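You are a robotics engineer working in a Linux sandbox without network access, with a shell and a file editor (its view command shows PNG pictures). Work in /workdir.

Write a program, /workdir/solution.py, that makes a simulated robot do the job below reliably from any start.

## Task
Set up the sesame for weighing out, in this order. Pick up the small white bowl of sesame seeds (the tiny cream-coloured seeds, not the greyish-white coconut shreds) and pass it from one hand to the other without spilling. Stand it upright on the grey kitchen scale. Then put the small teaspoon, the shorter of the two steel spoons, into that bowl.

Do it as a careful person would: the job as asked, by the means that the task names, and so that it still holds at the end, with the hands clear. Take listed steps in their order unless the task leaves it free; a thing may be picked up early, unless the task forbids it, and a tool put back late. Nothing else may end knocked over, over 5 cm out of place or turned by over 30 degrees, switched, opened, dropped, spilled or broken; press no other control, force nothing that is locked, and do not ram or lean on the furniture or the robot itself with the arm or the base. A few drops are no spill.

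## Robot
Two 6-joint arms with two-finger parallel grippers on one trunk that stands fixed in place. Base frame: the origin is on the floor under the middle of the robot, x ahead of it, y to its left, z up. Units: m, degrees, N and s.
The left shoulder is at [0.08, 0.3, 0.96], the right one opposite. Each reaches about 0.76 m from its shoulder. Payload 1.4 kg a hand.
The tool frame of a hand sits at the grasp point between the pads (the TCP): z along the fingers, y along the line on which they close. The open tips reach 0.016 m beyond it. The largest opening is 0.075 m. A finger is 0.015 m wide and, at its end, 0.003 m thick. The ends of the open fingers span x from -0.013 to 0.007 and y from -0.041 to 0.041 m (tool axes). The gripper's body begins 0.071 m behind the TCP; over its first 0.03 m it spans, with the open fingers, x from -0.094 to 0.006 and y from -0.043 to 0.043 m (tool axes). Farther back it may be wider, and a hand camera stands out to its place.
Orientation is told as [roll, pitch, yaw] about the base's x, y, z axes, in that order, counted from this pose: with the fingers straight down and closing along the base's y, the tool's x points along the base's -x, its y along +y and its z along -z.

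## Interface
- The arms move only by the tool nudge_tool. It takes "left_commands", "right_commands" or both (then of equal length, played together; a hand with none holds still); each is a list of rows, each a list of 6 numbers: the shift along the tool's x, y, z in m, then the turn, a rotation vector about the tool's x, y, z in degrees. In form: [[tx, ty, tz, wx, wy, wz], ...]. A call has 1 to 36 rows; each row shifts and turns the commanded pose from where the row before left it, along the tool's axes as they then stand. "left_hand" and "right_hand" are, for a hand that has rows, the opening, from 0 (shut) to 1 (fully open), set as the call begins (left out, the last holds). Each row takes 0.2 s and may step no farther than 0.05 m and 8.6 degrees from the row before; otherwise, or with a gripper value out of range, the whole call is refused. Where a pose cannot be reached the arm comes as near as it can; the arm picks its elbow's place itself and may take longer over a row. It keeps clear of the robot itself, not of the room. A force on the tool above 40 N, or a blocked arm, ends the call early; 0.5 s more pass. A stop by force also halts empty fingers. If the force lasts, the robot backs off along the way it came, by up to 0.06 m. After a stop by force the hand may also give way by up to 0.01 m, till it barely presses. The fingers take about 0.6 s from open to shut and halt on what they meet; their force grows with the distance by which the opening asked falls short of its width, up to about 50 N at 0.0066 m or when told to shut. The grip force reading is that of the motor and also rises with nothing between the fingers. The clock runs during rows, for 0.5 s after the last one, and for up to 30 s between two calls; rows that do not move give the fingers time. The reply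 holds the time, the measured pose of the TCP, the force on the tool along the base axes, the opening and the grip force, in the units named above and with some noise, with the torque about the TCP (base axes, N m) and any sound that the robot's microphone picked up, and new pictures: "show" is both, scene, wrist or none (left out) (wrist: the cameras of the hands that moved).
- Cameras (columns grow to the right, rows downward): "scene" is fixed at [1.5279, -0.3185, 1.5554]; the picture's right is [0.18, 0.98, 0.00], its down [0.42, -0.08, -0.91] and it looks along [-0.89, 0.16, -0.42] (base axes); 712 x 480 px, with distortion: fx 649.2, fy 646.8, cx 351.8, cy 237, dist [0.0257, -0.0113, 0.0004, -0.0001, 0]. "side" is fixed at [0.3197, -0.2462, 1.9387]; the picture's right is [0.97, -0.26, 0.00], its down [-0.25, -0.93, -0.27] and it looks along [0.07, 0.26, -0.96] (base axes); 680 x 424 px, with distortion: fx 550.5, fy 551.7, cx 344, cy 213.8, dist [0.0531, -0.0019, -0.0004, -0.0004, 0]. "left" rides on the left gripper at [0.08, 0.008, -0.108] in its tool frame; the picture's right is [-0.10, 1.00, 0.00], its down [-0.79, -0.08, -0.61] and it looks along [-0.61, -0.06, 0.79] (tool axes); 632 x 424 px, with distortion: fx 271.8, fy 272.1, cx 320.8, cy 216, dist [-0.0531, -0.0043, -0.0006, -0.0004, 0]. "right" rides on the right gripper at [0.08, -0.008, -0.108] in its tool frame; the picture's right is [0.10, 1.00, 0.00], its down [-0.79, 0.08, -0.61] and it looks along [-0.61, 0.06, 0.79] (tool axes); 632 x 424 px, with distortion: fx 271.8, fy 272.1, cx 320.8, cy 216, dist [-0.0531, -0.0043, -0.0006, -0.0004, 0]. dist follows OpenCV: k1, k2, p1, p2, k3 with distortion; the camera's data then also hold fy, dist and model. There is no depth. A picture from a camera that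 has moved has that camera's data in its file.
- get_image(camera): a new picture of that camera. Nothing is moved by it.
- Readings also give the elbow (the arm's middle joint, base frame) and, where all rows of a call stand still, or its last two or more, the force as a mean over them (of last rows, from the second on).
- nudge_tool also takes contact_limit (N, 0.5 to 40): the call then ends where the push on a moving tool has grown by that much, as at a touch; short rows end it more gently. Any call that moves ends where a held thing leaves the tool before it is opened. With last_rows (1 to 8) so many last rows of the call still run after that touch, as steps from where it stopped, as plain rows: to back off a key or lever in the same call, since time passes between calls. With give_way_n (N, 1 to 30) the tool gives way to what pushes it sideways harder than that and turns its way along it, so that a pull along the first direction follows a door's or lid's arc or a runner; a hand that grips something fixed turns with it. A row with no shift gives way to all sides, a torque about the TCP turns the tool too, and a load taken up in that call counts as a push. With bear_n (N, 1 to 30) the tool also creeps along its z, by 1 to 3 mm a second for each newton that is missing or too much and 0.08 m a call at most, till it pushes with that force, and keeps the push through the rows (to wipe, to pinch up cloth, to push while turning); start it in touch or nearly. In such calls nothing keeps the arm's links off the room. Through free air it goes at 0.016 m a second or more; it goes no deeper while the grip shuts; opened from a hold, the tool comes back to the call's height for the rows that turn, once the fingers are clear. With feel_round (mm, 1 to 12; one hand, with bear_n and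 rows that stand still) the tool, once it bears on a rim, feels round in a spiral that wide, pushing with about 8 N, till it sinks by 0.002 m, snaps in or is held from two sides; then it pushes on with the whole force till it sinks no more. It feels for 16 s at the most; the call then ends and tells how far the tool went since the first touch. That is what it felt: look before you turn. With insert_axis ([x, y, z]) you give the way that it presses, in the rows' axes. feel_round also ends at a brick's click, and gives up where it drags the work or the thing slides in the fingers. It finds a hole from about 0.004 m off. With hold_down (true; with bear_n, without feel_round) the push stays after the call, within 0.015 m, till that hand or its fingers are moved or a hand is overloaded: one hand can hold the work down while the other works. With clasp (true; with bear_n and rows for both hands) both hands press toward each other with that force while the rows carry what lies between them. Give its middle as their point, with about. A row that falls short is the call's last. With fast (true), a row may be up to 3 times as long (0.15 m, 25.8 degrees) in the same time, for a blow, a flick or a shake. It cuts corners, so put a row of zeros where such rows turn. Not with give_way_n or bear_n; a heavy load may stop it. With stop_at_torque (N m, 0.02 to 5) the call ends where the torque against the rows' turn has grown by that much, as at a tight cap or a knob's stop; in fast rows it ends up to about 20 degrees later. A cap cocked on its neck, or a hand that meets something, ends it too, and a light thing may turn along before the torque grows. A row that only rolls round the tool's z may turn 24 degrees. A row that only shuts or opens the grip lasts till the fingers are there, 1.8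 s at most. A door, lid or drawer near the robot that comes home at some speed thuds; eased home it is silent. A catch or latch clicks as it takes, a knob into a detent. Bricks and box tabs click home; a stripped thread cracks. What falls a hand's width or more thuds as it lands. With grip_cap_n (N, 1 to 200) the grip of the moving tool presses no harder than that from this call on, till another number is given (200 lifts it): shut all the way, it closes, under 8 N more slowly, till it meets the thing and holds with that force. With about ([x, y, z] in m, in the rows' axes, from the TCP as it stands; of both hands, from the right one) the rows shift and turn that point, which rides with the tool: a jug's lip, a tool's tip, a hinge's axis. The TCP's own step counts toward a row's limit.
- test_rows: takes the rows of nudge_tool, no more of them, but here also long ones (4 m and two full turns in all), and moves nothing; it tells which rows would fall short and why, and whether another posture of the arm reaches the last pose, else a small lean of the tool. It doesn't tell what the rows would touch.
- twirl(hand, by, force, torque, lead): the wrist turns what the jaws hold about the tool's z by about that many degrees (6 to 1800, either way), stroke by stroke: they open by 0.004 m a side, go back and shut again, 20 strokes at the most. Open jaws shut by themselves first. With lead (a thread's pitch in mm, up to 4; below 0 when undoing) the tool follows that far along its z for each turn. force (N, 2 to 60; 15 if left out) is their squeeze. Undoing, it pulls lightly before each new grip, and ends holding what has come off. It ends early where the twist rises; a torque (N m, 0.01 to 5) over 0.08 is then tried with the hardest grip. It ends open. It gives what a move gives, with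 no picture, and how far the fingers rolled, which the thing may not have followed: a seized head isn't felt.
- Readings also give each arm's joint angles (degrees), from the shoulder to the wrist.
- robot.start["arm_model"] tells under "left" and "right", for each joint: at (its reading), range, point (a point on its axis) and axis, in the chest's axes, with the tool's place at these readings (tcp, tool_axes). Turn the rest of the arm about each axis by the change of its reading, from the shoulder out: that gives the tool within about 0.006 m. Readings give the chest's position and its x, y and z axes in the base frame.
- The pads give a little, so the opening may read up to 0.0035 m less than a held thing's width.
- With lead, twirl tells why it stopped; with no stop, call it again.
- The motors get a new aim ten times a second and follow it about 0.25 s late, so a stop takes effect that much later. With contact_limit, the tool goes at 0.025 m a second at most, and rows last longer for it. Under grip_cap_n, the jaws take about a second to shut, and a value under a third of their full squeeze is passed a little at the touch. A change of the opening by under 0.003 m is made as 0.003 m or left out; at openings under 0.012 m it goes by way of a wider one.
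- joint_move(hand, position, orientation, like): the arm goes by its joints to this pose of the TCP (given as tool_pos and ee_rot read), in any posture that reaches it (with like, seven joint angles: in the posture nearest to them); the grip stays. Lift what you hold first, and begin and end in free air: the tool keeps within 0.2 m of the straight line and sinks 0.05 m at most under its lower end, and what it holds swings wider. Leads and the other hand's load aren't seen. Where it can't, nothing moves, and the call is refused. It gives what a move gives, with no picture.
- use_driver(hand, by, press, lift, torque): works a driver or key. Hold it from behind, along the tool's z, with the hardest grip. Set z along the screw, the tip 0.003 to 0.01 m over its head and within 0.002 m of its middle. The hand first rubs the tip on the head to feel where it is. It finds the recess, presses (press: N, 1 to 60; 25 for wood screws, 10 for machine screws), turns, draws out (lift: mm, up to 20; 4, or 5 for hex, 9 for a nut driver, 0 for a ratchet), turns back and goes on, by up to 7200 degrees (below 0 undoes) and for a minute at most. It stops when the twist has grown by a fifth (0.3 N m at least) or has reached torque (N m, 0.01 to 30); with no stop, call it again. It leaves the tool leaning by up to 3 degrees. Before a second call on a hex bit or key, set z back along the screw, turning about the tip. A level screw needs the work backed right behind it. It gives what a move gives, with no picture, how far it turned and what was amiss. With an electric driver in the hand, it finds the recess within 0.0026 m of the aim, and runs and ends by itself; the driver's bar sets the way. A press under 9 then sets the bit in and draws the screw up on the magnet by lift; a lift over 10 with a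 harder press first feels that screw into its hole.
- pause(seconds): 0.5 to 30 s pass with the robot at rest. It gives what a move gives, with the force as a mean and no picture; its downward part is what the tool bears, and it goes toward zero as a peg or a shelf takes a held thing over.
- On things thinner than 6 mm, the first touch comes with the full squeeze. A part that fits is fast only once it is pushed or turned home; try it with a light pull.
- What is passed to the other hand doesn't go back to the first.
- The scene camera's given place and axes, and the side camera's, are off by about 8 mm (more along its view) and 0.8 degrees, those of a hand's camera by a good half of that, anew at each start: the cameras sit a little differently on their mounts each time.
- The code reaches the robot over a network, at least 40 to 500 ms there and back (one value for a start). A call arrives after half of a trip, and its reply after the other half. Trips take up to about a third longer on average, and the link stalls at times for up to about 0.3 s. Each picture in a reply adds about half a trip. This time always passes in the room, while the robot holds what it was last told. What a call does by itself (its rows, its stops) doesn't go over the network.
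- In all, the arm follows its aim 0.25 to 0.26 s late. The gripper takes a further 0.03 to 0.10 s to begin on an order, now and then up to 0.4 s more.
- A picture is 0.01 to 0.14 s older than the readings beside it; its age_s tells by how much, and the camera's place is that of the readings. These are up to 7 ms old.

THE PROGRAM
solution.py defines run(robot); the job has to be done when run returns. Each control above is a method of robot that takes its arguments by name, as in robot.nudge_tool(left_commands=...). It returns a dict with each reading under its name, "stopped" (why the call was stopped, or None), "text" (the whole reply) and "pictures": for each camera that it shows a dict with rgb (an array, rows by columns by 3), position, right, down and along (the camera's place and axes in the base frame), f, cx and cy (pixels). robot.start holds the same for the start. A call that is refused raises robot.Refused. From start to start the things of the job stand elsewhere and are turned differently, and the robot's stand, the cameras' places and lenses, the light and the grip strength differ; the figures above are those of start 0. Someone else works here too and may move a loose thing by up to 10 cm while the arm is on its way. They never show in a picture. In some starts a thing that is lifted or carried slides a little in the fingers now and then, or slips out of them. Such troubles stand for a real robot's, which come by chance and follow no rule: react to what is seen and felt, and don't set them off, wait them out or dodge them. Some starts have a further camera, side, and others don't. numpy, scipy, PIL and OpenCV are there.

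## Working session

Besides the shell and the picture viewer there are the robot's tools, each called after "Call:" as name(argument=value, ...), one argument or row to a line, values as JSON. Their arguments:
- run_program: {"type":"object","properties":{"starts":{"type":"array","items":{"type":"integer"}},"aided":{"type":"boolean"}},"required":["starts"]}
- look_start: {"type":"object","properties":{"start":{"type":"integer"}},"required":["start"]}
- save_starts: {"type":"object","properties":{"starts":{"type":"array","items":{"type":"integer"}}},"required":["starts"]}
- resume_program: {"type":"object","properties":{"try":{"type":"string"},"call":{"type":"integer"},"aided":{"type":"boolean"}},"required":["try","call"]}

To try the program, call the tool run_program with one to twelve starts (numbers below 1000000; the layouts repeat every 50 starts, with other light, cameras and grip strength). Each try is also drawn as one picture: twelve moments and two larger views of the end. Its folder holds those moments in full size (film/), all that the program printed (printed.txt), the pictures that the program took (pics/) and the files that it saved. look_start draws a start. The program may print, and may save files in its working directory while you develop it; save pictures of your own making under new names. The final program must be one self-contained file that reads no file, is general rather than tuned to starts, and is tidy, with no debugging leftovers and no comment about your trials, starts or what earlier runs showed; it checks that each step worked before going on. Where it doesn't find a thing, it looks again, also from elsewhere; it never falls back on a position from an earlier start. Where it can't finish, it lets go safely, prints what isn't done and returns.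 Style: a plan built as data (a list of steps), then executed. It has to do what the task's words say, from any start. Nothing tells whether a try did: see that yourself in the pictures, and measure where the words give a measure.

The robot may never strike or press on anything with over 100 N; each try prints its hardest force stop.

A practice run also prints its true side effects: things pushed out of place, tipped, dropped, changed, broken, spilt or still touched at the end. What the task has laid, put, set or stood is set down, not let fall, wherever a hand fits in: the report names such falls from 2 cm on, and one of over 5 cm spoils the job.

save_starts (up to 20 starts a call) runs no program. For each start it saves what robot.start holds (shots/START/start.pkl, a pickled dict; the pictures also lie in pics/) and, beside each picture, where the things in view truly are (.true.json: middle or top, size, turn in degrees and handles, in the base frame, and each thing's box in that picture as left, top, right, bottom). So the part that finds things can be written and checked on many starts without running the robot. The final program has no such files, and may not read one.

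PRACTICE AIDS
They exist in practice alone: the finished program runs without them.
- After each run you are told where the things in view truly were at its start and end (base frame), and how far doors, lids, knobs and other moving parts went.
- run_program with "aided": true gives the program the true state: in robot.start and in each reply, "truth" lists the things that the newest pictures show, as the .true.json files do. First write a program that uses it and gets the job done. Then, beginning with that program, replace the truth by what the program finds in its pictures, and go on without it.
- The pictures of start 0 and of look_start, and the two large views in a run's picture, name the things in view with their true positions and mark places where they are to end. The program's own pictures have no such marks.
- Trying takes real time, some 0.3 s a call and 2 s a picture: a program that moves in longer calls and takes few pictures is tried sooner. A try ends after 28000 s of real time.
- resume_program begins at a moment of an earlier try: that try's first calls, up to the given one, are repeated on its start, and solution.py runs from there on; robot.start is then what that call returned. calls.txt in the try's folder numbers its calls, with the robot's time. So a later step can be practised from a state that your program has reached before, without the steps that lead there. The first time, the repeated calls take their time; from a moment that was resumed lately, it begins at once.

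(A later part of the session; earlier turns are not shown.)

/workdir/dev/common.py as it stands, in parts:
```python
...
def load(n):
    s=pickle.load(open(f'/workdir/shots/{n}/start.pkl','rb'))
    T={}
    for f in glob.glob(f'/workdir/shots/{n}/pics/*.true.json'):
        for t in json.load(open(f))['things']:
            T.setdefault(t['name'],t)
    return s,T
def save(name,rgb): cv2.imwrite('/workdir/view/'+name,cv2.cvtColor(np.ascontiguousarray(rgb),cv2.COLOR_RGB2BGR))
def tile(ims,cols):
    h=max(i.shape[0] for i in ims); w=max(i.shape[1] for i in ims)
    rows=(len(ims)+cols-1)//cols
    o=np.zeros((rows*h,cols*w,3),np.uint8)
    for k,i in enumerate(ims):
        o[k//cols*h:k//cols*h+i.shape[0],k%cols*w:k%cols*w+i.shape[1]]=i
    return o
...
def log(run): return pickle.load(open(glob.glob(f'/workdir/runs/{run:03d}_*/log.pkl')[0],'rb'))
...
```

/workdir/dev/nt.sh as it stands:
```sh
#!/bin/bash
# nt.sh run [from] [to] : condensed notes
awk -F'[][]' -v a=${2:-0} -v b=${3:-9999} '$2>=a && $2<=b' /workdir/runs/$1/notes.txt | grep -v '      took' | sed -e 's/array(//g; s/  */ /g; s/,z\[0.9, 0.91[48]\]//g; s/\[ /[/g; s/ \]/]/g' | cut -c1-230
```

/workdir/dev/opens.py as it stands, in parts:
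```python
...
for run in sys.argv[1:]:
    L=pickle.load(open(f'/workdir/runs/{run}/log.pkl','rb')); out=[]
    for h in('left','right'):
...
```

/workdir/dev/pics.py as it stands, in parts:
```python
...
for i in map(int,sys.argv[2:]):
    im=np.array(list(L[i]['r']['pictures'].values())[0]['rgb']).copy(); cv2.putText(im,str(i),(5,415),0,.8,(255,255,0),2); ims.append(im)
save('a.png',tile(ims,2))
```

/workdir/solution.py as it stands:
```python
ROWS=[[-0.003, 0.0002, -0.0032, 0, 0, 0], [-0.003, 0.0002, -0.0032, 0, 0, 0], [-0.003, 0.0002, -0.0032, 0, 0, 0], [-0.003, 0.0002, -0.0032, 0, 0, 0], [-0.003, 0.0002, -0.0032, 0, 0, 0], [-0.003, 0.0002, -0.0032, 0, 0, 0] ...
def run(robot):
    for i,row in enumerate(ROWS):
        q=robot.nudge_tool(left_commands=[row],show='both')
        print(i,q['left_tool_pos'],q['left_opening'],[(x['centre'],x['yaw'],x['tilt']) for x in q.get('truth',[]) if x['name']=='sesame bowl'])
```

```bash
cd /workdir; f() { dev/nt.sh $1 $2 $3 | sed 's/bowl=.*teaspoon=/ts=/; s/bowl=.*//; s/F=\[[^]]*\]//' ; }; f 009_start1 79 112; echo; f 009_start2 103 140; echo; f 009_start3 84 160
```

```text
[79] look left 533 drift [1.2 1.4 -1.3] [0.4 -0.3 0.1] ts=[0.353, 0.138, 0.907],y-84.0,t0
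[79] see_bowl True 0.97 [0.3941 -0.1395 0.9665] tilt [0. 0.]
[79] ===== pick up the teaspoon t 196.5
[80] travel l p=[0.3682 0.3834 1.1142] q=[-15 0 75 76 90 0]  o=0.0749
[81] travel r p=[0.3513 0.1265 0.9684] q=[52 45 45 66 70 -40]  o=0.0749
[83] look right 535 drift [4.8 -1.7 -2.8] [-0.6 -0.1 -0.2] ts=[0.391, 0.103, 0.907],y-87.0,t0
[83] RAISED Trouble('the spoon is not where it was') 
[85] ===== find the teaspoon t 218.4
[86] travel r p=[0.368 -0.3839 1.1132] q=[-15 0 75 76 90 0]  o=0.0749
[88] travel r p=[0.2817 0.0153 1.304] q=[66 0 53 67 102 -91]  o=0.0749
[90] look right 1221 drift [-2.3 3.2 -2.1] [-0.9 -0.3 0.2] ts=[0.391, 0.103, 0.907],y-87.0,t0
[90] note spoon None 0.19
[92] travel r p=[0.3689 -0.382 1.1118] q=[-15 0 75 76 90 0]  o=0.0749
[93] travel r p=[0.2125 0.0649 1.2594] q=[50 14 40 79 59 61]  o=0.0749
[95] look right 1072 drift [0.3 0.2 -2.2] [-0.6 -0.4 -0.] ts=[0.391, 0.103, 0.907],y-87.0,t0
[95] note spoon None 0.19
[96] travel r p=[0.3684 -0.3831 1.1135] q=[-15 0 75 76 90 0]  o=0.0749
[97] travel r p=[0.3331 -0.0319 1.245] q=[56 7 49 74 105 -51]  o=0.0749
[99] look right 811 drift [-0.5 1.6 -0.4] [-0.6 0.1 0.3] ts=[0.391, 0.103, 0.907],y-87.0,t0
[99] note spoon ([0.3917, 0.1021, 0.9]), -85) 0.19
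[99] ===== pick up the teaspoon t 272.6
[100] travel r p=[0.3941 0.0863 0.9698] q=[45 44 47 67 68 -45]  o=0.0749
[102] look right 547 drift [2.5 -0.4 -2.3] [-0.4 -0.1 0.1] ts=[0.391, 0.103, 0.907],y-87.0,t0
[102] note spoon ([0.3914, 0.1045, 0.9]), -88) 0.92
[103] glide r p=[0.3912 0.1294 0.9389] q=[49 53 38 66 70 -38]  o=0.0281 err=[-0.8 0.8 -1.8] [-0. 0. 0.1]
[105] look right 397 drift [4.9 -1.9 -3.3] [-0.5 -0.1 -0.1] ts=[0.391, 0.103, 0.907],y-87.0,t0
[106] glide r p=[0.3906 0.1291 0.9193] q=[50 52 45 61 70 -38]  o=0.0281 err=[-0.2 1.2 -2.3] [0.3 -0.2 0.1]
[110] settle r p=[0.3907 0.1301 0.9187] q=[50 51 46 59 70 -38]  o=0.0281 err=[-0.3 0.1 -1.6] [-0.2 0.2 0.1]
[111] grip 0.0 r p=[0.3902 0.1305 0.9188] q=[50 51 45 60 70 -38]  o=0.0065

[103] look left 379 drift [-0.3 1.8 -4.9] [0.6 0.1 -0.3] ts=[0.572, -0.033, 0.907],y-104.0,t0
[103] see_bowl True 1.0 [0.4317 -0.3405 0.9665] tilt [0. 0.]
[103] ===== pick up the teaspoon t 242.9
[104] travel l p=[0.3681 0.3815 1.1133] q=[-15 0 75 76 90 0]  o=0.0749
[105] travel r p=[0.5566 -0.0502 0.9685] q=[25 49 40 62 74 -50]  o=0.0749
[107] look right 487 drift [-0.6 -3.4 -1.8] [-0.1 0. -0.1] ts=[0.572, -0.033, 0.907],y-104.0,t0
[107] note spoon ([0.5629, -0.0365, 0.9]), -102) 0.88
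[107] glide TROUBLE the right arm cannot reach along its way
[107] RAISED Trouble('the right arm cannot reach along its way') 
[109] ===== pick up the teaspoon t 262.6
[110] travel r p=[0.5543 -0.0488 0.9608] q=[31 46 49 55 90 -52]  o=0.0749
[112] look right 438 drift [-0.2 -2.5 -2.3] [-0.2 0.2 -0.] ts=[0.572, -0.033, 0.907],y-104.0,t0
[112] note spoon ([0.5619, -0.0402, 0.9]), -103) 0.94
[113] glide r p=[0.564 -0.0112 0.939] q=[34 54 40 55 93 -48]  o=0.0277 err=[-0.8 -0.3 -2.8] [-0.1 0.4 0.1]
[115] look right 272 drift [-0.6 -3.1 -2.] [-0.2 0.1 0.] ts=[0.572, -0.033, 0.907],y-104.0,t0
[116] glide r p=[0.5622 -0.0122 0.9233] q=[34 52 47 50 92 -48]  o=0.0277 err=[1. 0.6 -7.1] [-0.2 0.4 -0.]
[120] settle r p=[0.5648 -0.0109 0.9222] q=[34 53 46 50 92 -48]  o=0.0277 err=[-1.5 -0.6 -5.9] [-0.4 0.7 0.1]
[121] grip 0.0 r p=[0.5665 -0.0097 0.9175] q=[34 54 45 50 93 -48]  o=0.0012
[121] RAISED Trouble('the spoon is not where it was') 
[124] grip 0.022 r p=[0.5732 -0.0103 0.9225] q=[34 54 45 48 93 -48]  o=0.0222
[125] ===== find the teaspoon t 289.2
[126] travel r p=[0.3674 -0.3809 1.1132] q=[-15 0 76 76 90 0]  o=0.0222
[127] travel l p=[0.4681 0.0166 1.2693] q=[41 20 38 63 93 -99]  o=0.0749
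[129] look left 987 drift [-0.1 1.6 -2.2] [0.1 0.3 -0.2] ts=[0.572, -0.031, 0.907],y-124.0,t13,z[0.897, 0.918]
[129] note spoon ([0.562 , -0.0357, 0.9]), -123) 0.94
[129] ===== pick up the teaspoon t 305.4
[130] travel l p=[0.3687 0.3813 1.1132] q=[-15 0 75 76 90 0]  o=0.0749
[131] travel r p=[0.5533 -0.0491 0.968] q=[23 42 55 48 68 -28]  o=0.0749
[133] look right 519 drift [-0.1 -2.8 -1.1] [-0.2 0.1 -0.1] ts=[0.572, -0.031, 0.907],y-124.0,t13,z[0.897, 0.918]
[133] note spoon ([0.5631, -0.0331, 0.9]), -124) 0.9
[134] glide r p=[0.577 -0.0127 0.9391] q=[26 54 41 49 71 -25]  o=0.0281 err=[-1. -1.1 -2.7] [0. 0.7 -0.1]
[136] look right 327 drift [-0.8 -4. -2.1] [-0.2 0. -0.1] ts=[0.572, -0.031, 0.907],y-124.0,t13,z[0.897, 0.918]
[137] glide r p=[0.5759 -0.014 0.9176] q=[26 54 46 44 71 -24]  o=0.0281 err=[0. 0.2 -1.2] [-0. 0. 0.]
[137] settle r p=[0.5759 -0.014 0.9176] q=[26 54 46 44 71 -24]  o=0.0281 err=[0. 0.2 -1.2] [-0. 0. 0.]
[138] grip 0.0 r p=[0.5771 -0.0139 0.9174] q=[26 53 47 43 71 -24]  o=0.0062
[140] ===== put the teaspoon into the bowl t 334.1

[84] look right 684 drift [-1.1 0.4 -0.2] [0.3 -0.1 -0.1] ts=[0.486, 0.118, 0.907],y-82.0,t0
[84] see_bowl True 0.89 [0.4306 -0.2177 0.9665] tilt [0. 0.]
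[84] ===== pick up the teaspoon t 209.6
[85] travel l p=[0.3699 0.3817 1.1146] q=[-15 0 75 76 90 0]  o=0.0221
[86] travel r p=[0.4871 0.0836 0.9716] q=[42 42 55 46 78 -57]  o=0.0748
[88] look right 624 drift [1.8 -3.8 -2.6] [-0.7 0.1 -0.1] ts=[0.486, 0.118, 0.907],y-82.0,t0
[88] note spoon ([0.4874, 0.1027, 0.9]), -84) 0.95
[89] glide r p=[0.4812 0.1281 0.9383] q=[47 50 49 43 81 -53]  o=0.0283 err=[-1.3 -0.4 -2.3] [-0.2 0.3 -0.2]
[91] look right 461 drift [2. -4.1 -3.7] [-0.7 0.1 -0.1] ts=[0.486, 0.118, 0.907],y-82.0,t0
[92] glide r p=[0.4797 0.1266 0.9232] q=[47 49 53 40 81 -52]  o=0.0283 err=[0.2 1.1 -7.1] [-0.2 -0.1 0.2]
[96] settle r p=[0.4794 0.1268 0.9215] q=[47 49 54 39 81 -53]  o=0.0283 err=[0.5 0.9 -5.5] [-0.3 0.2 0.1]
[97] grip 0.0 r p=[0.4829 0.1304 0.9159] q=[47 50 55 37 81 -53]  o=0.0
[97] RAISED Trouble('the spoon is not where it was') 
[100] grip 0.022 r p=[0.4913 0.1318 0.9211] q=[47 50 55 35 82 -53]  o=0.0217
[101] ===== find the teaspoon t 248.9
[102] travel r p=[0.3682 -0.3831 1.1114] q=[-15 0 76 76 90 0]  o=0.0221
[104] travel l p=[0.3165 -0.0048 1.2266] q=[69 4 66 69 124 -99]  o=0.0748
[106] look left 1448 drift [-2.1 -1.5 -3.3] [0.5 0. -0.1] ts=[0.514, 0.123, 0.907],y-85.0,t13,z[0.897, 0.918]
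[106] note spoon ([0.5156, 0.1058, 0.9]), -84) 0.95
[106] ===== pick up the teaspoon t 268.1
[108] travel l p=[0.367 0.3808 1.1138] q=[-15 0 75 76 90 0]  o=0.0748
[109] travel r p=[0.5133 0.0905 0.9686] q=[41 52 39 53 78 -57]  o=0.075
[111] look right 563 drift [0.8 -4.7 -3.6] [-0.6 0.1 -0.2] ts=[0.514, 0.123, 0.907],y-85.0,t13,z[0.897, 0.918]
[111] note spoon ([0.5155, 0.1057, 0.9]), -85) 0.95
[112] glide r p=[0.5113 0.131 0.9441] q=[45 62 25 54 81 -53]  o=0.0281 err=[-2.8 -0.1 -8.] [-0.8 0.9 0.2]
[114] look right 462 drift [-4.2 -10.2 -7.1] [-0.6 0. -0.1] ts=[0.514, 0.123, 0.907],y-85.0,t13,z[0.897, 0.918]
[114] glide TROUBLE the right arm cannot reach along its way
[114] RAISED Trouble('the right arm cannot reach along its way') 
[117] grip 0.0281 r p=[0.5055 0.125 0.9368] q=[45 63 24 55 81 -53]  o=0.0281
[118] ===== pick up the teaspoon t 300.8
[119] travel r p=[0.3681 -0.3831 1.1109] q=[-15 0 76 75 90 0]  o=0.0281
[120] travel l p=[0.5114 0.1315 0.9683] q=[21 34 63 63 77 -65]  o=0.0748
[122] look left 501 drift [1.4 2.2 0.1] [0.1 -0.1 0.3] ts=[0.514, 0.123, 0.907],y-85.0,t13,z[0.897, 0.918]
[122] note spoon ([0.5159, 0.1048, 0.9]), -85) 0.97
[123] glide l p=[0.5107 0.1308 0.9379] q=[21 34 71 56 77 -64]  o=0.0283 err=[0.5 -0.6 -0.8] [-0.1 -0.4 0.1]
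[125] look left 400 drift [1.5 2.3 -0.4] [0.1 -0. 0.2] ts=[0.514, 0.123, 0.907],y-85.0,t13,z[0.897, 0.918]
[126] glide l p=[0.5103 0.1304 0.9206] q=[21 34 75 52 77 -64]  o=0.0283 err=[0.9 -0.2 -3.6] [0.2 -0.1 -0.2]
[130] settle l p=[0.5105 0.1307 0.9201] q=[21 34 75 52 77 -64]  o=0.0283 err=[0.7 -0.4 -3.] [-0. -0. -0.1]
[131] grip 0.0 l p=[0.5127 0.129 0.9188] q=[21 34 76 51 77 -64]  o=0.0019
[133] ===== put the teaspoon into the bowl t 336.1
[134] travel l p=[0.4497 -0.1704 1.0328] q=[59 38 64 29 107 -97]  o=0.0018
[136] look left 730 drift [0.3 2. -6.8] [0.7 0.1 -0.3] ts=[0.453, -0.171, 1.008],y-135.0,t49,z[0.957, 1.059]
[137] travel r p=[0.4322 -0.3086 1.1979] q=[5 2 61 72 93 -53]  o=0.0745
[139] look right 506 drift [-0.8 0.2 -0.1] [0.2 0. -0.] ts=[0.452, -0.171, 1.008],y-135.0,t49,z[0.957, 1.059]
[139] see_bowl True 0.86 [0.4303 -0.2183 0.9665] tilt [0. 0.]
[140] glide l p=[0.4507 -0.1692 1.0002] q=[59 38 72 20 108 -97]  o=0.0018 err=[-0.7 1. -2.] [0.2 -0.1 0.1]
[141] settle l p=[0.4503 -0.1696 0.9967] q=[59 38 73 19 108 -97]  o=0.0018 err=[-0.3 1.4 -0.5] [0.4 -0.1 0.1]
[142] glide l p=[0.4512 -0.1697 0.9954] q=[59 38 73 18 108 -97]  o=0.0018 err=[-1.2 1.5 -5.2] [0.7 0.3 -0.1]
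[143] note spoon ([0.4523, -0.1905, 0.9688]), -123) 0.86
[144] grip 0.022 l p=[0.4508 -0.1678 0.9916] q=[59 38 74 17 108 -97]  o=0.0217
[145] note spoon ([0.4601, -0.1716, 0.984]), -123) 0.86
[145] ===== check the result and clear the hands t 367.1
[147] travel l p=[0.3694 0.3815 1.1152] q=[-15 0 74 76 90 0]  o=0.0217
[148] travel r p=[0.3678 -0.3812 1.113] q=[-15 0 75 76 90 0]  o=0.0745
[150] travel r p=[0.4144 -0.1475 1.1005] q=[42 9 81 75 122 -100]  o=0.0745
[152] look right 1469 drift [-0.1 -0.3 -0.9] [-0. 0. -0.2] ts=[0.456, -0.17, 0.966],y-136.0,t19,z[0.942, 0.99]
[152] note scale ([0.43 , -0.219, 0.918]), 87) 0.67
[152] see_bowl True 0.98 [0.4298 -0.2189 0.9665] tilt [0. 0.]
[152] spoon_in_bowl 0.48
[154] travel r p=[0.369 -0.3827 1.1138] q=[-15 0 75 76 90 0]  o=0.0745
[156] travel l p=[0.3369 -0.1445 1.2268] q=[66 17 57 46 101 -96]  o=0.0748
[158] look left 829 drift [-1.1 -0.7 -5.7] [0.7 0.1 -0.3] ts=[0.456, -0.17, 0.966],y-136.0,t18,z[0.942, 0.989]
[158] note scale ([0.43 , -0.222, 0.918]), 87) 0.66
[158] see_bowl True 0.99 [0.4302 -0.219 0.9665] tilt [0. 0.]
[158] spoon_in_bowl 0.55
[160] travel l p=[0.3689 0.3801 1.1149] q=[-15 1 74 77 90 0]  o=0.0748
```

```bash
cd /workdir/dev; grep -h spoon_in_bowl ../runs/009_*/notes.txt | tr '\n' ' '; python3 - <<'E'
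from common import *
ims=[]
for run,ii in (('009_start1',[83,90,95,99]),('009_start3',[152,158])):
    L=pickle.load(open(f'/workdir/runs/{run}/log.pkl','rb'))
    for i in ii:
        im=np.array(list(L[i]['r']['pictures'].values())[0]['rgb']).copy()[:300]; cv2.putText(im,str(i),(5,290),0,.8,(255,255,0),2); ims.append(im)
save('a.png',tile(ims,2))
E
```

```text
[132] spoon_in_bowl 0.65 [159] spoon_in_bowl 0.64 [152] spoon_in_bowl 0.48 [158] spoon_in_bowl 0.55 [112] spoon_in_bowl 0.89 [118] spoon_in_bowl 0.77 [111] spoon_in_bowl 0.64 
```

View /workdir/view/a.png

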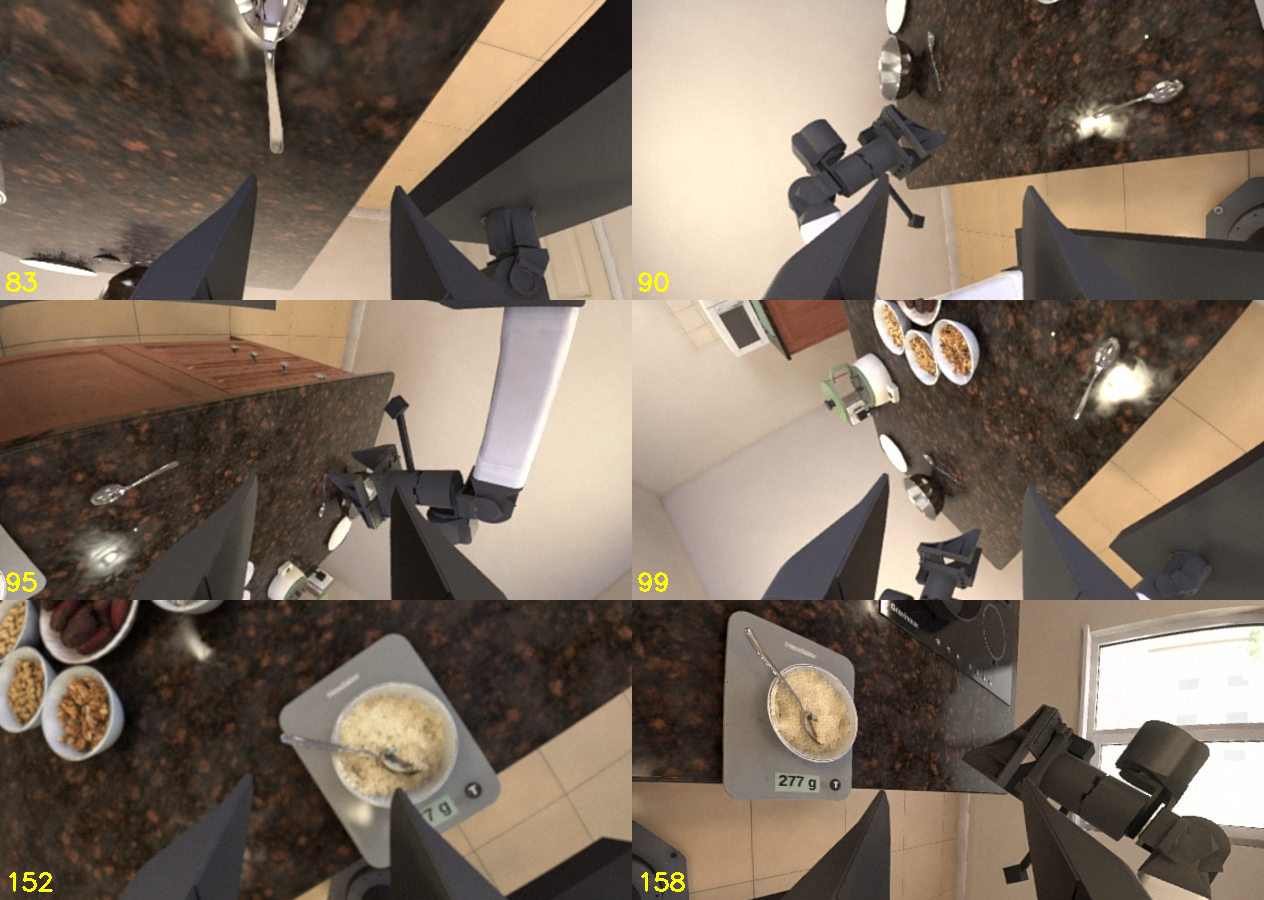

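```bash
cd /workdir && wc -l dev/src/*.py && cat dev/mk2.sh && cat dev/src/00_head.py dev/src/10_arm.py
```

```text
  129 dev/src/00_head.py
  224 dev/src/10_arm.py
  115 dev/src/20_view.py
  140 dev/src/30_map.py
  104 dev/src/40_find.py
  114 dev/src/45_find2.py
  122 dev/src/50_plan.py
  599 dev/src/60_job.py
 1547 total
#!/bin/bash
cd /workdir/dev; cat src/*.py "$@" > ../solution.py; if grep -nE '^\s*while ' ../solution.py; then echo "WHILE LOOP!"; fi
"""Set up the sesame for weighing: hand the bowl over, stand it on the scale, add the teaspoon.

The arms' own readings are some degrees off, so the hand cameras first map the stone pattern of
the counter. Matching later pictures to that map tells where a hand really is. All lengths are in
metres and all poses are 4 x 4 matrices in the base frame unless stated otherwise.
"""
from contextlib import suppress
from dataclasses import dataclass
from itertools import combinations

import cv2
import numpy as np
from scipy.ndimage import map_coordinates
from scipy.optimize import least_squares
from scipy.spatial import cKDTree
from scipy.spatial.transform import Rotation

COUNTER = 0.900          # height of the worktop
BOWL_RADIUS = 0.058
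BOWL_HEIGHT = 0.0485
BOWL_WEIGHT = 2.1        # N, with its filling
RIM_LEAN = 16.0          # degrees by which the bowl's wall leans out at the rim
WALL_CURVE = 0.1         # radius of the arc in which it runs down from there
WALL_LEAN = 25.0         # its lean where the fingers pinch it
SCALE_SIZE = (0.17, 0.22)
SCALE_HEIGHT = 0.018
SCALE_CORNER = 0.015
# Along the teaspoon from its handle to its head: place, half width and height of its top.
SPOON_SHAPE = np.array([[-65, 4.5, 2], [-56, 4.8, 2], [-46, 4.8, 2.5], [-36, 4.4, 4], [-26, 4, 6], [-16, 3.4, 8],
                        [-6, 2.8, 10], [4, 2.3, 11.5], [14, 2.2, 13], [34, 11, 9], [47, 14.5, 9], [60, 11, 9]]) / 1000
MAX_OPENING = 0.075
HANDS = {"left": 1, "right": -1}
UP = np.array([0.0, 0.0, 1.0])
FINGERS_DOWN = np.diag([-1.0, 1.0, -1.0])


class Trouble(Exception):
    """A step did not work out."""


# ---------------------------------------------------------------- geometry

def pose(rotation, position):
    position = np.asarray(position, float)
    out = np.zeros(np.broadcast_shapes(rotation.shape[:-2], position.shape[:-1]) + (4, 4))
    out[..., :3, :3], out[..., :3, 3], out[..., 3, 3] = rotation, position, 1.0
    return out


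def level(position, yaw):
    return pose(turn(np.asarray(yaw)[..., None] * UP), position)


def yaw_of(frame):
    return np.arctan2(frame[1, 0], frame[0, 0])


def tilt_of(frame):
    return np.degrees(np.arccos(min(frame[2, 2], 1.0)))


def inverse(frame):
    return np.linalg.inv(frame)


def turn(vector):
    return Rotation.from_rotvec(vector).as_matrix()


def turn_vector(rotation):
    return Rotation.from_matrix(rotation).as_rotvec()


def unit(vector):
    return vector / np.linalg.norm(vector, axis=-1, keepdims=True)


def length(vector):
    return np.linalg.norm(vector, axis=-1)


def heading(angle):
    """Level unit vectors at these angles (radians) from the base's x."""
    return np.stack([np.cos(angle), np.sin(angle), 0.0 * angle], axis=-1)


def placed(frame, points):
    """Points of a frame, or of many frames, in the frame's parent."""
    return points @ np.swapaxes(frame[..., :3, :3], -1, -2) + frame[..., None, :3, 3]


def shifted(frame, shift):
    return pose(frame[..., :3, :3], frame[..., :3, 3] + shift)


def nudged(frame, change):
    """The frame shifted by change[:3] and turned about its origin by change[3:]."""
    return pose(turn(change[3:]) @ frame[..., :3, :3], frame[..., :3, 3] + change[:3])


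def difference(goal, frame):
    """The change that takes frame to goal (see nudged)."""
    spin = turn_vector(goal[..., :3, :3] @ np.swapaxes(frame[..., :3, :3], -1, -2))
    return np.concatenate([goal[..., :3, 3] - frame[..., :3, 3], spin], axis=-1)


def from_axes(axes, position):
    left, _, right = np.linalg.svd(np.array(axes, float).T)
    return pose(left @ right, position)


def combos(*values):
    """All combinations of the given values, one flat array for each."""
    return [grid.ravel() for grid in np.meshgrid(*values, indexing="ij")]


def resampled(rows, marks, at):
    """The rows, which lie at the marks, interpolated at other places."""
    return np.stack([np.interp(at, marks, column) for column in rows.T], axis=-1)


def blur(image, sigma):
    return cv2.GaussianBlur(image.astype(np.float32), (0, 0), sigma)


def sample(image, pixels):
    return map_coordinates(image, [pixels[..., 1], pixels[..., 0]], order=1, mode="nearest")


# ---------------------------------------------------------------- arms

PARK = np.radians([-15, 0, 75, 76, 90, 0])
SURVEY = np.radians([[0, 5, 68, 76, 88, 0], [25, 5, 72, 74, 100, 45], [42, 15, 62, 72, 95, 20],
                     [30, 32, 50, 72, 85, -75], [18, 30, 55, 72, 80, 75]])
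POSTURES = np.random.default_rng(0).uniform(np.radians([-25, -10, 35, 0, 45, -105]),
                                            np.radians([70, 70, 125, 81, 135, 105]), (30000, 6))
NO_BALLS = np.zeros((0, 4))


def pose_key(frames):
    return np.concatenate([frames[..., :3, 3], 0.15 * frames[..., :3, 1], 0.15 * frames[..., :3, 2]], axis=-1)


class Chain:
    """Kinematics of one arm; every method takes many postures at once."""
    USED = [0, 1, 3, 4, 5, 6]
    WEIGHT = np.array([1, 1, 1, 0.2, 0.2, 0.2])

    def __init__(self, model, chest):
        self.zero = np.radians(model["at"])[self.USED]
        self.low, self.high = np.radians(model["range"])[self.USED].T
        self.low, self.high = self.low + 0.03, self.high - 0.03
        self.low[2] = np.radians(22.0)  # the elbow never straightens
        self.points = np.array(model["point"])[self.USED] + chest
        self.axes = unit(np.array(model["axis"])[self.USED])
        self.tool = from_axes(model["tool_axes"], np.array(model["tcp"]) + chest)
        self.skews = [np.cross(np.eye(3), axis) for axis in self.axes]

    def links(self, joints):
        """The tool's pose, and a point on each joint's axis and that axis."""
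        frame = np.broadcast_to(np.eye(4), joints.shape[:-1] + (4, 4))
        points, axes = [], []
        for index, (point, axis, skew) in enumerate(zip(self.points, self.axes, self.skews)):
            points.append(frame[..., :3, :3] @ point + frame[..., :3, 3])
            axes.append(frame[..., :3, :3] @ axis)
            angle = (joints[..., index] - self.zero[index])[..., None, None]
            spin = np.eye(3) + np.sin(angle) * skew + (1 - np.cos(angle)) * (skew @ skew)
            frame = frame @ pose(spin, point - spin @ point)
        return frame @ self.tool, np.stack(points, -2), np.stack(axes, -2)

    def forward(self, joints):
        return self.links(joints)[0]

    def solve(self, goals, seed, rounds=30, weight=WEIGHT):
        """Joints for these tool poses, and whether they reach them."""
        joints = np.broadcast_to(seed, goals.shape[:-2] + (6,)).copy()
        for _ in range(rounds):
            tool, points, axes = self.links(joints)
            error = difference(goals, tool) * weight
            moves = np.cross(axes, tool[..., None, :3, 3] - points)
            jacobian = np.concatenate([moves, axes], axis=-1) * weight
            normal = jacobian @ np.swapaxes(jacobian, -1, -2) + 1e-4 * np.eye(6)
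            step = np.linalg.solve(normal, jacobian @ error[..., None])[..., 0]
            step *= 0.4 / np.maximum(0.4, np.abs(step).max(axis=-1, keepdims=True))
            joints = np.clip(joints + step, self.low, self.high)
        return joints, length(difference(goals, self.forward(joints)) * weight) < 5e-4


class Arm:
    """One arm: where it really is, and how to command it there."""
    ROW_SHIFT, ROW_TURN, MAX_ROWS = 0.04, np.radians(7.0), 36
    STIFFNESS = np.array([80.0, 80.0, 80.0, 10.0, 10.0, 10.0])   # N m per radian
    STICKING = np.radians([0.12, 0.5, 0.35, 0.15, 0.3, 0.35])    # lag that friction leaves

    def __init__(self, robot, name):
        self.robot, self.name, self.side = robot, name, HANDS[name]
        self.chain = Chain(robot.start["arm_model"][name], np.array(robot.start["chest position"]))
        self.lookup = cKDTree(pose_key(self.chain.forward(POSTURES)))
        self.offsets = np.zeros(6)  # real joint angles less the readings
        self.drift = np.zeros(6)    # what the last located picture added to the pose
        self.slack = np.zeros(6)    # lead of the command against friction
        self.trim = np.zeros(6)     # further lead, learnt while settling
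        self.load = None            # where in the tool's frame a bowl's weight acts
        self.held = None            # the pose of a held thing in the tool's frame
        self.cargo = NO_BALLS       # balls that cover that thing, in its own frame
        self.eye = None             # the camera in the tool's frame
        self.read(robot.start)
        self.command = self.reading

    def read(self, reply):
        angles = Rotation.from_euler("xyz", reply[self.name + "_ee_rot"], degrees=True)
        self.reading = pose(angles.as_matrix() @ FINGERS_DOWN, reply[self.name + "_tool_pos"])
        rough = np.radians(reply[self.name + "_joint angles"])[Chain.USED]
        self.read_joints = self.chain.solve(self.reading, rough, rounds=2)[0]
        self.opening = reply[self.name + "_opening"]
        self.reply = reply

    @property
    def joints(self):
        return self.read_joints + self.offsets

    @property
    def pose(self):
        return self.forward(self.joints)

    def forward(self, joints):
        return nudged(self.chain.forward(joints), self.drift)

    def solve(self, goals, seed=None):
        """Real joints for these poses, and the room (radians) that they leave to the joints' ends."""
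        seed = self.joints if seed is None else seed
        joints, reached = self.chain.solve(nudged(goals, -self.drift), seed)
        return joints, np.where(reached, self.room(joints), -1.0)

    def reach(self, goals):
        """Like solve, for poses anywhere over the counter."""
        return self.solve(goals, POSTURES[self.lookup.query(pose_key(goals))[1]])

    def raised(self, joints, height):
        """Joints with the tool straight above its place at these; it tilts where it has to."""
        goal = shifted(self.chain.forward(joints), np.multiply.outer(height, UP))
        upright, reached = self.chain.solve(goal, joints)
        tilted = self.chain.solve(goal, joints, weight=np.array([1, 1, 1, 0.03, 0.03, 0.03]))[0]
        return np.where(reached[..., None], upright, tilted)

    def rise(self, height, opening=None):
        self.play(self.raised(self.joints, np.linspace(0, height, 8)), 0.08, opening)

    def room(self, joints):
        rooms = [np.minimum(angles - self.chain.low, self.chain.high - angles)
                 for angles in (joints, joints - self.offsets)]
        return np.minimum(*rooms).min(axis=-1)

    def sag(self, joints):
        """How far the joints give under the load."""
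        if self.load is None:
            return 0.0
        tools, points, axes = self.chain.links(joints)
        torques = np.cross(placed(tools, self.load[None]) - points, -BOWL_WEIGHT * UP)
        return (torques * axes).sum(axis=-1) / self.STIFFNESS

    def commands(self, path):
        """The joint commands under which the soft, sticking joints follow a path."""
        steps = np.diff(np.vstack([self.joints, path]), axis=0)
        leads = []
        for step in steps:
            self.slack = np.clip(self.slack + 1.7 * step, -self.STICKING, self.STICKING)
            self.trim = self.trim * np.exp(-2 * np.abs(step).max())
            leads.append(self.slack + self.trim)
        return np.clip(path - self.offsets - self.sag(path) + leads, self.chain.low, self.chain.high)

    def play(self, path, speed=0.2, opening=None):
        """Follow a path of real joint angles, starting and ending gently."""
        first = self.chain.solve(self.command, self.read_joints, rounds=5)[0]
        path = np.vstack([first, self.commands(np.atleast_2d(path))])
        dense = resampled(path, np.arange(len(path)), np.linspace(0, len(path) - 1, 8 * len(path)))
        tools = self.chain.forward(dense)
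        steps = difference(tools[1:], tools[:-1])
        share = min(1.0, 0.2 * speed / self.ROW_SHIFT)
        cost = np.max([length(steps[:, :3]) / self.ROW_SHIFT, length(steps[:, 3:]) / self.ROW_TURN,
                       np.abs(np.diff(dense, axis=0)).max(axis=1) / 0.2], axis=0) / share
        progress = np.concatenate([[0.0], np.cumsum(cost + 1e-9)])
        count = int(np.ceil(progress[-1] * np.pi / 2)) + 1
        stops = progress[-1] * (1 - np.cos(np.pi * np.minimum(np.arange(1, count + 2) / count, 1))) / 2
        aims = self.chain.forward(resampled(dense, progress, stops))
        for row in range(0, len(aims), self.MAX_ROWS):
            self.send(aims[row:row + self.MAX_ROWS], opening)

    def send(self, aims, opening=None):
        steps = inverse(np.concatenate([self.command[None], aims[:-1]])) @ aims
        rows = np.hstack([steps[:, :3, 3], np.degrees(turn_vector(steps[:, :3, :3]))])
        call = {self.name + "_commands": rows.tolist()}
        if opening is not None:
            call[self.name + "_hand"] = opening / MAX_OPENING
        self.read(self.robot.nudge_tool(**call))
        if self.reply["stopped"] or "out of reach" in self.reply["text"]:
            self.command, self.slack, self.trim = self.reading, np.zeros(6), np.zeros(6)
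            raise Trouble(f"the {self.name} arm was stopped: {self.reply['stopped'] or 'out of reach'}")
        self.command = aims[-1]

    def line(self, *goals, start=None):
        """Joints along straight lines through the goals; None where these are out of reach."""
        path = [self.joints if start is None else start]
        poses, last = [], self.forward(path[0])
        for goal in goals:
            change = difference(goal, last)
            count = 2 + int(length(change[:3]) / 0.01 + length(change[3:]) / 0.05)
            poses += [nudged(last, change * part) for part in np.linspace(0, 1, count)[1:]]
            last = goal
        for goal in nudged(np.array(poses), -self.drift):
            joints, reached = self.chain.solve(goal, path[-1], rounds=6)
            if not reached and length(difference(goal, self.chain.forward(joints)) * Chain.WEIGHT) > 0.004:
                return None
            path.append(joints)
        return np.array(path[1:])

    def glide(self, *goals, speed=0.1, opening=None):
        path = self.line(*goals)
        if path is None:
            raise Trouble(f"the {self.name} arm cannot reach along its way")
        self.play(path, speed, opening)

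    def settle(self, goal, within=0.0015):
        """Lead the command on until the joints, which stick, have brought the tool to the goal."""
        joints = self.solve(goal)[0]
        for _ in range(4):
            error = difference(goal, self.pose)
            if length(error[:3]) < within and length(error[3:]) < 0.015:
                break
            missing = joints - self.joints
            self.trim = np.clip(self.trim + 0.7 * missing * (missing * self.slack > 0), -0.04, 0.04)
            self.play(joints, speed=0.05)

    def grip(self, opening):
        self.send(np.array([self.command] * 5), opening)

    @property
    def gripping(self):
        return 0.0015 < self.opening < 0.012

    def still_gripping(self):
        self.read(self.robot.pause(seconds=0.5))
        return self.gripping

    def forget_thing(self):
        self.load, self.held, self.cargo = None, None, NO_BALLS

    def snap(self):
        """A new picture from this hand's camera, taken at rest."""
        self.read(self.robot.pause(seconds=0.5))
        return View(self.robot.get_image(camera=self.name)["pictures"][self.name], self)
```

```bash
cd /workdir && cat dev/src/50_plan.py
```

```text
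# ---------------------------------------------------------------- shapes and grasps

RIM_ON_COUNTER = COUNTER + BOWL_HEIGHT
RIM_ON_SCALE = RIM_ON_COUNTER + SCALE_HEIGHT
RIM_CARRIED = RIM_ON_SCALE + 0.022
PINCH_OPENING = 0.028
HOVER = 0.05
BOWL_BALLS = np.array([(0.041 * np.cos(a), 0.041 * np.sin(a), -0.012, 0.017) for a in np.arange(12) * np.pi / 6]
                      + [(0, 0, -0.02, 0.029)])
SPOON_BALLS = np.array([(along, 0, height / 2, half + 0.002) for along, half, height in SPOON_SHAPE[::2]])
FINGER_END = np.array([[8, 0, 11], [6, 0, 15.7], [-8.6, 0, 11], [-12, 0, 7]]) / 1000


@dataclass
class Block:
    """Something on the counter: a rectangle with rounded corners, up to a height."""
    frame: np.ndarray
    half: tuple
    corner: float
    top: float

    def outside(self, points):
        local = np.abs((points - self.frame[:3, 3]) @ self.frame[:3, :2]) - self.half
        return length(np.maximum(local, 0)) + np.minimum(local.max(axis=-1), 0) - self.corner

    def distance(self, points):
        outside, over = self.outside(points), points[..., 2] - self.top
        return np.hypot(np.maximum(outside, 0), np.maximum(over, 0)) + np.minimum(np.maximum(outside, over), 0)


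def bowl_block(rim):
    return Block(rim, (0, 0), BOWL_RADIUS, rim[2, 3] + 0.002)


def scale_block(top):
    return Block(top, tuple(np.array(SCALE_SIZE) / 2), 0.0, top[2, 3] + 0.004)


def spoon_block(spoon):
    return Block(spoon, (0.058, 0), 0.013, spoon[2, 3] + 0.014)


BACK_OF_COUNTER = Block(level([1.25, 0, 0], 0.0), (0.5, 1.5), 0.0, COUNTER + 0.09)


def hand_balls(opening):
    """Balls (x, y, z, radius) in the tool's frame that cover the hand; the first four are the fingers' ends."""
    half = opening / 2
    fingers = [(-0.002, half + 0.001, 0.007, 0.009), (-0.008, half + 0.004, -0.020, 0.016),
               (-0.012, half + 0.008, -0.053, 0.022), (-0.045, half + 0.008, -0.060, 0.020),
               (-0.080, half + 0.008, -0.063, 0.015), (-0.014, 0.026, -0.086, 0.022), (-0.070, 0.026, -0.086, 0.025)]
    body = [(-0.044, 0, -0.11, 0.04), (-0.044, 0, -0.16, 0.042), (-0.044, 0, -0.21, 0.045),
            (0.04, 0, -0.113, 0.014), (0.085, 0, -0.113, 0.022)]
    return np.array([(x, sign * y, z, radius) for x, y, z, radius in fingers for sign in (-1, 1)] + body)


def arm_balls(arm, joints, opening, cargo=True):
    """Middles and radii of balls that cover the hand, the forearm and what the hand holds."""
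    tool, points, _ = arm.chain.links(joints)
    tool, hand = nudged(tool, arm.drift), hand_balls(opening)
    elbow, wrist = points[..., 2:3, :], points[..., 3:4, :]
    forearm = elbow + (wrist - elbow) * np.linspace(0, 1, 5)[:, None]
    middles, radii = [placed(tool, hand[:, :3]), forearm, points[..., 4:5, :]], [hand[:, 3], [0.05] * 6]
    if cargo and arm.held is not None:
        middles.append(placed(tool @ arm.held, arm.cargo[:, :3]))
        radii.append(arm.cargo[:, 3])
    return np.concatenate(middles, axis=-2), np.concatenate(radii)


def ball_gaps(middles, radii, others, other_radii):
    """The gap from each ball to the nearest of the others."""
    return (length(middles[..., :, None, :] - others[..., None, :, :]) - other_radii).min(axis=-1) - radii


def rim_grasps(azimuth, lean, flip, depth=0.006):
    """Tool poses, in the frame of the rim, that pinch the wall, the fingers leaning along the rim."""
    out, slope = heading(azimuth), np.radians(WALL_LEAN)
    down = -np.sin(slope) * out - np.cos(slope) * UP
    y = flip[..., None] * (np.cos(slope) * out - np.sin(slope) * UP)
    z = np.cos(lean)[..., None] * down - np.sin(lean)[..., None] * np.cross(y, down)
    return pose(np.stack([np.cross(y, z), y, z], axis=-1), (BOWL_RADIUS - 0.003) * out + depth * down)


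def off_rim(grasp, distance=HOVER):
    """A rim grasp drawn back along the bowl's wall."""
    slope = np.radians(WALL_LEAN)
    return shifted(grasp, distance * (np.sin(slope) * unit(grasp[..., :3, 3] * [1, 1, 0]) + np.cos(slope) * UP))


def spoon_grasps(pitch, roll, flip, along=-0.027):
    """Tool poses, in the spoon's frame, that pinch its handle with the fingertips just off the counter."""
    z = np.column_stack([np.sin(pitch), 0 * pitch, -np.cos(pitch)])
    y = np.outer(flip, [0, 1, 0])
    rotations = np.stack([np.cross(y, z), y, z], axis=-1)
    x, _, height = np.moveaxis(FINGER_END @ np.swapaxes(rotations, -1, -2), -1, 0)
    lowest = height.min(axis=1)
    bearing = np.maximum(lowest[:, None] + 0.006 - height, 0)
    middle = (x * bearing).sum(axis=1) / bearing.sum(axis=1)
    return rolled(roll) @ pose(rotations, np.column_stack([along - middle, 0 * pitch, 0.0005 - lowest]))


def rolled(roll):
    """Turns about the line of the spoon's handle."""
    handle = pose(np.eye(3), [0, 0, 0.005])
    return handle @ pose(turn(np.outer(roll, [1, 0, 0])), np.zeros(3)) @ inverse(handle)


def spoon_rests(yaw, roll):
    """Poses of the spoon, in the frame of the rim, with its head down in the bowl and its handle over the rim."""
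    return level(np.zeros(3), yaw) @ pose(turn([0, np.radians(29), 0]), [-0.036, 0, 0.001]) @ rolled(roll)


def comfort(room, gap):
    """How good a pose is, by the room of the joints and the gap to things; minus infinity if it won't do."""
    return np.where((room > 0.03) & (gap > 0.003), np.minimum(room, 0.3) + 10 * np.minimum(gap, 0.025), -np.inf)


def best_of(scores, count):
    order = np.argsort(-scores)[:count]
    return order[np.isfinite(scores[order])]
```

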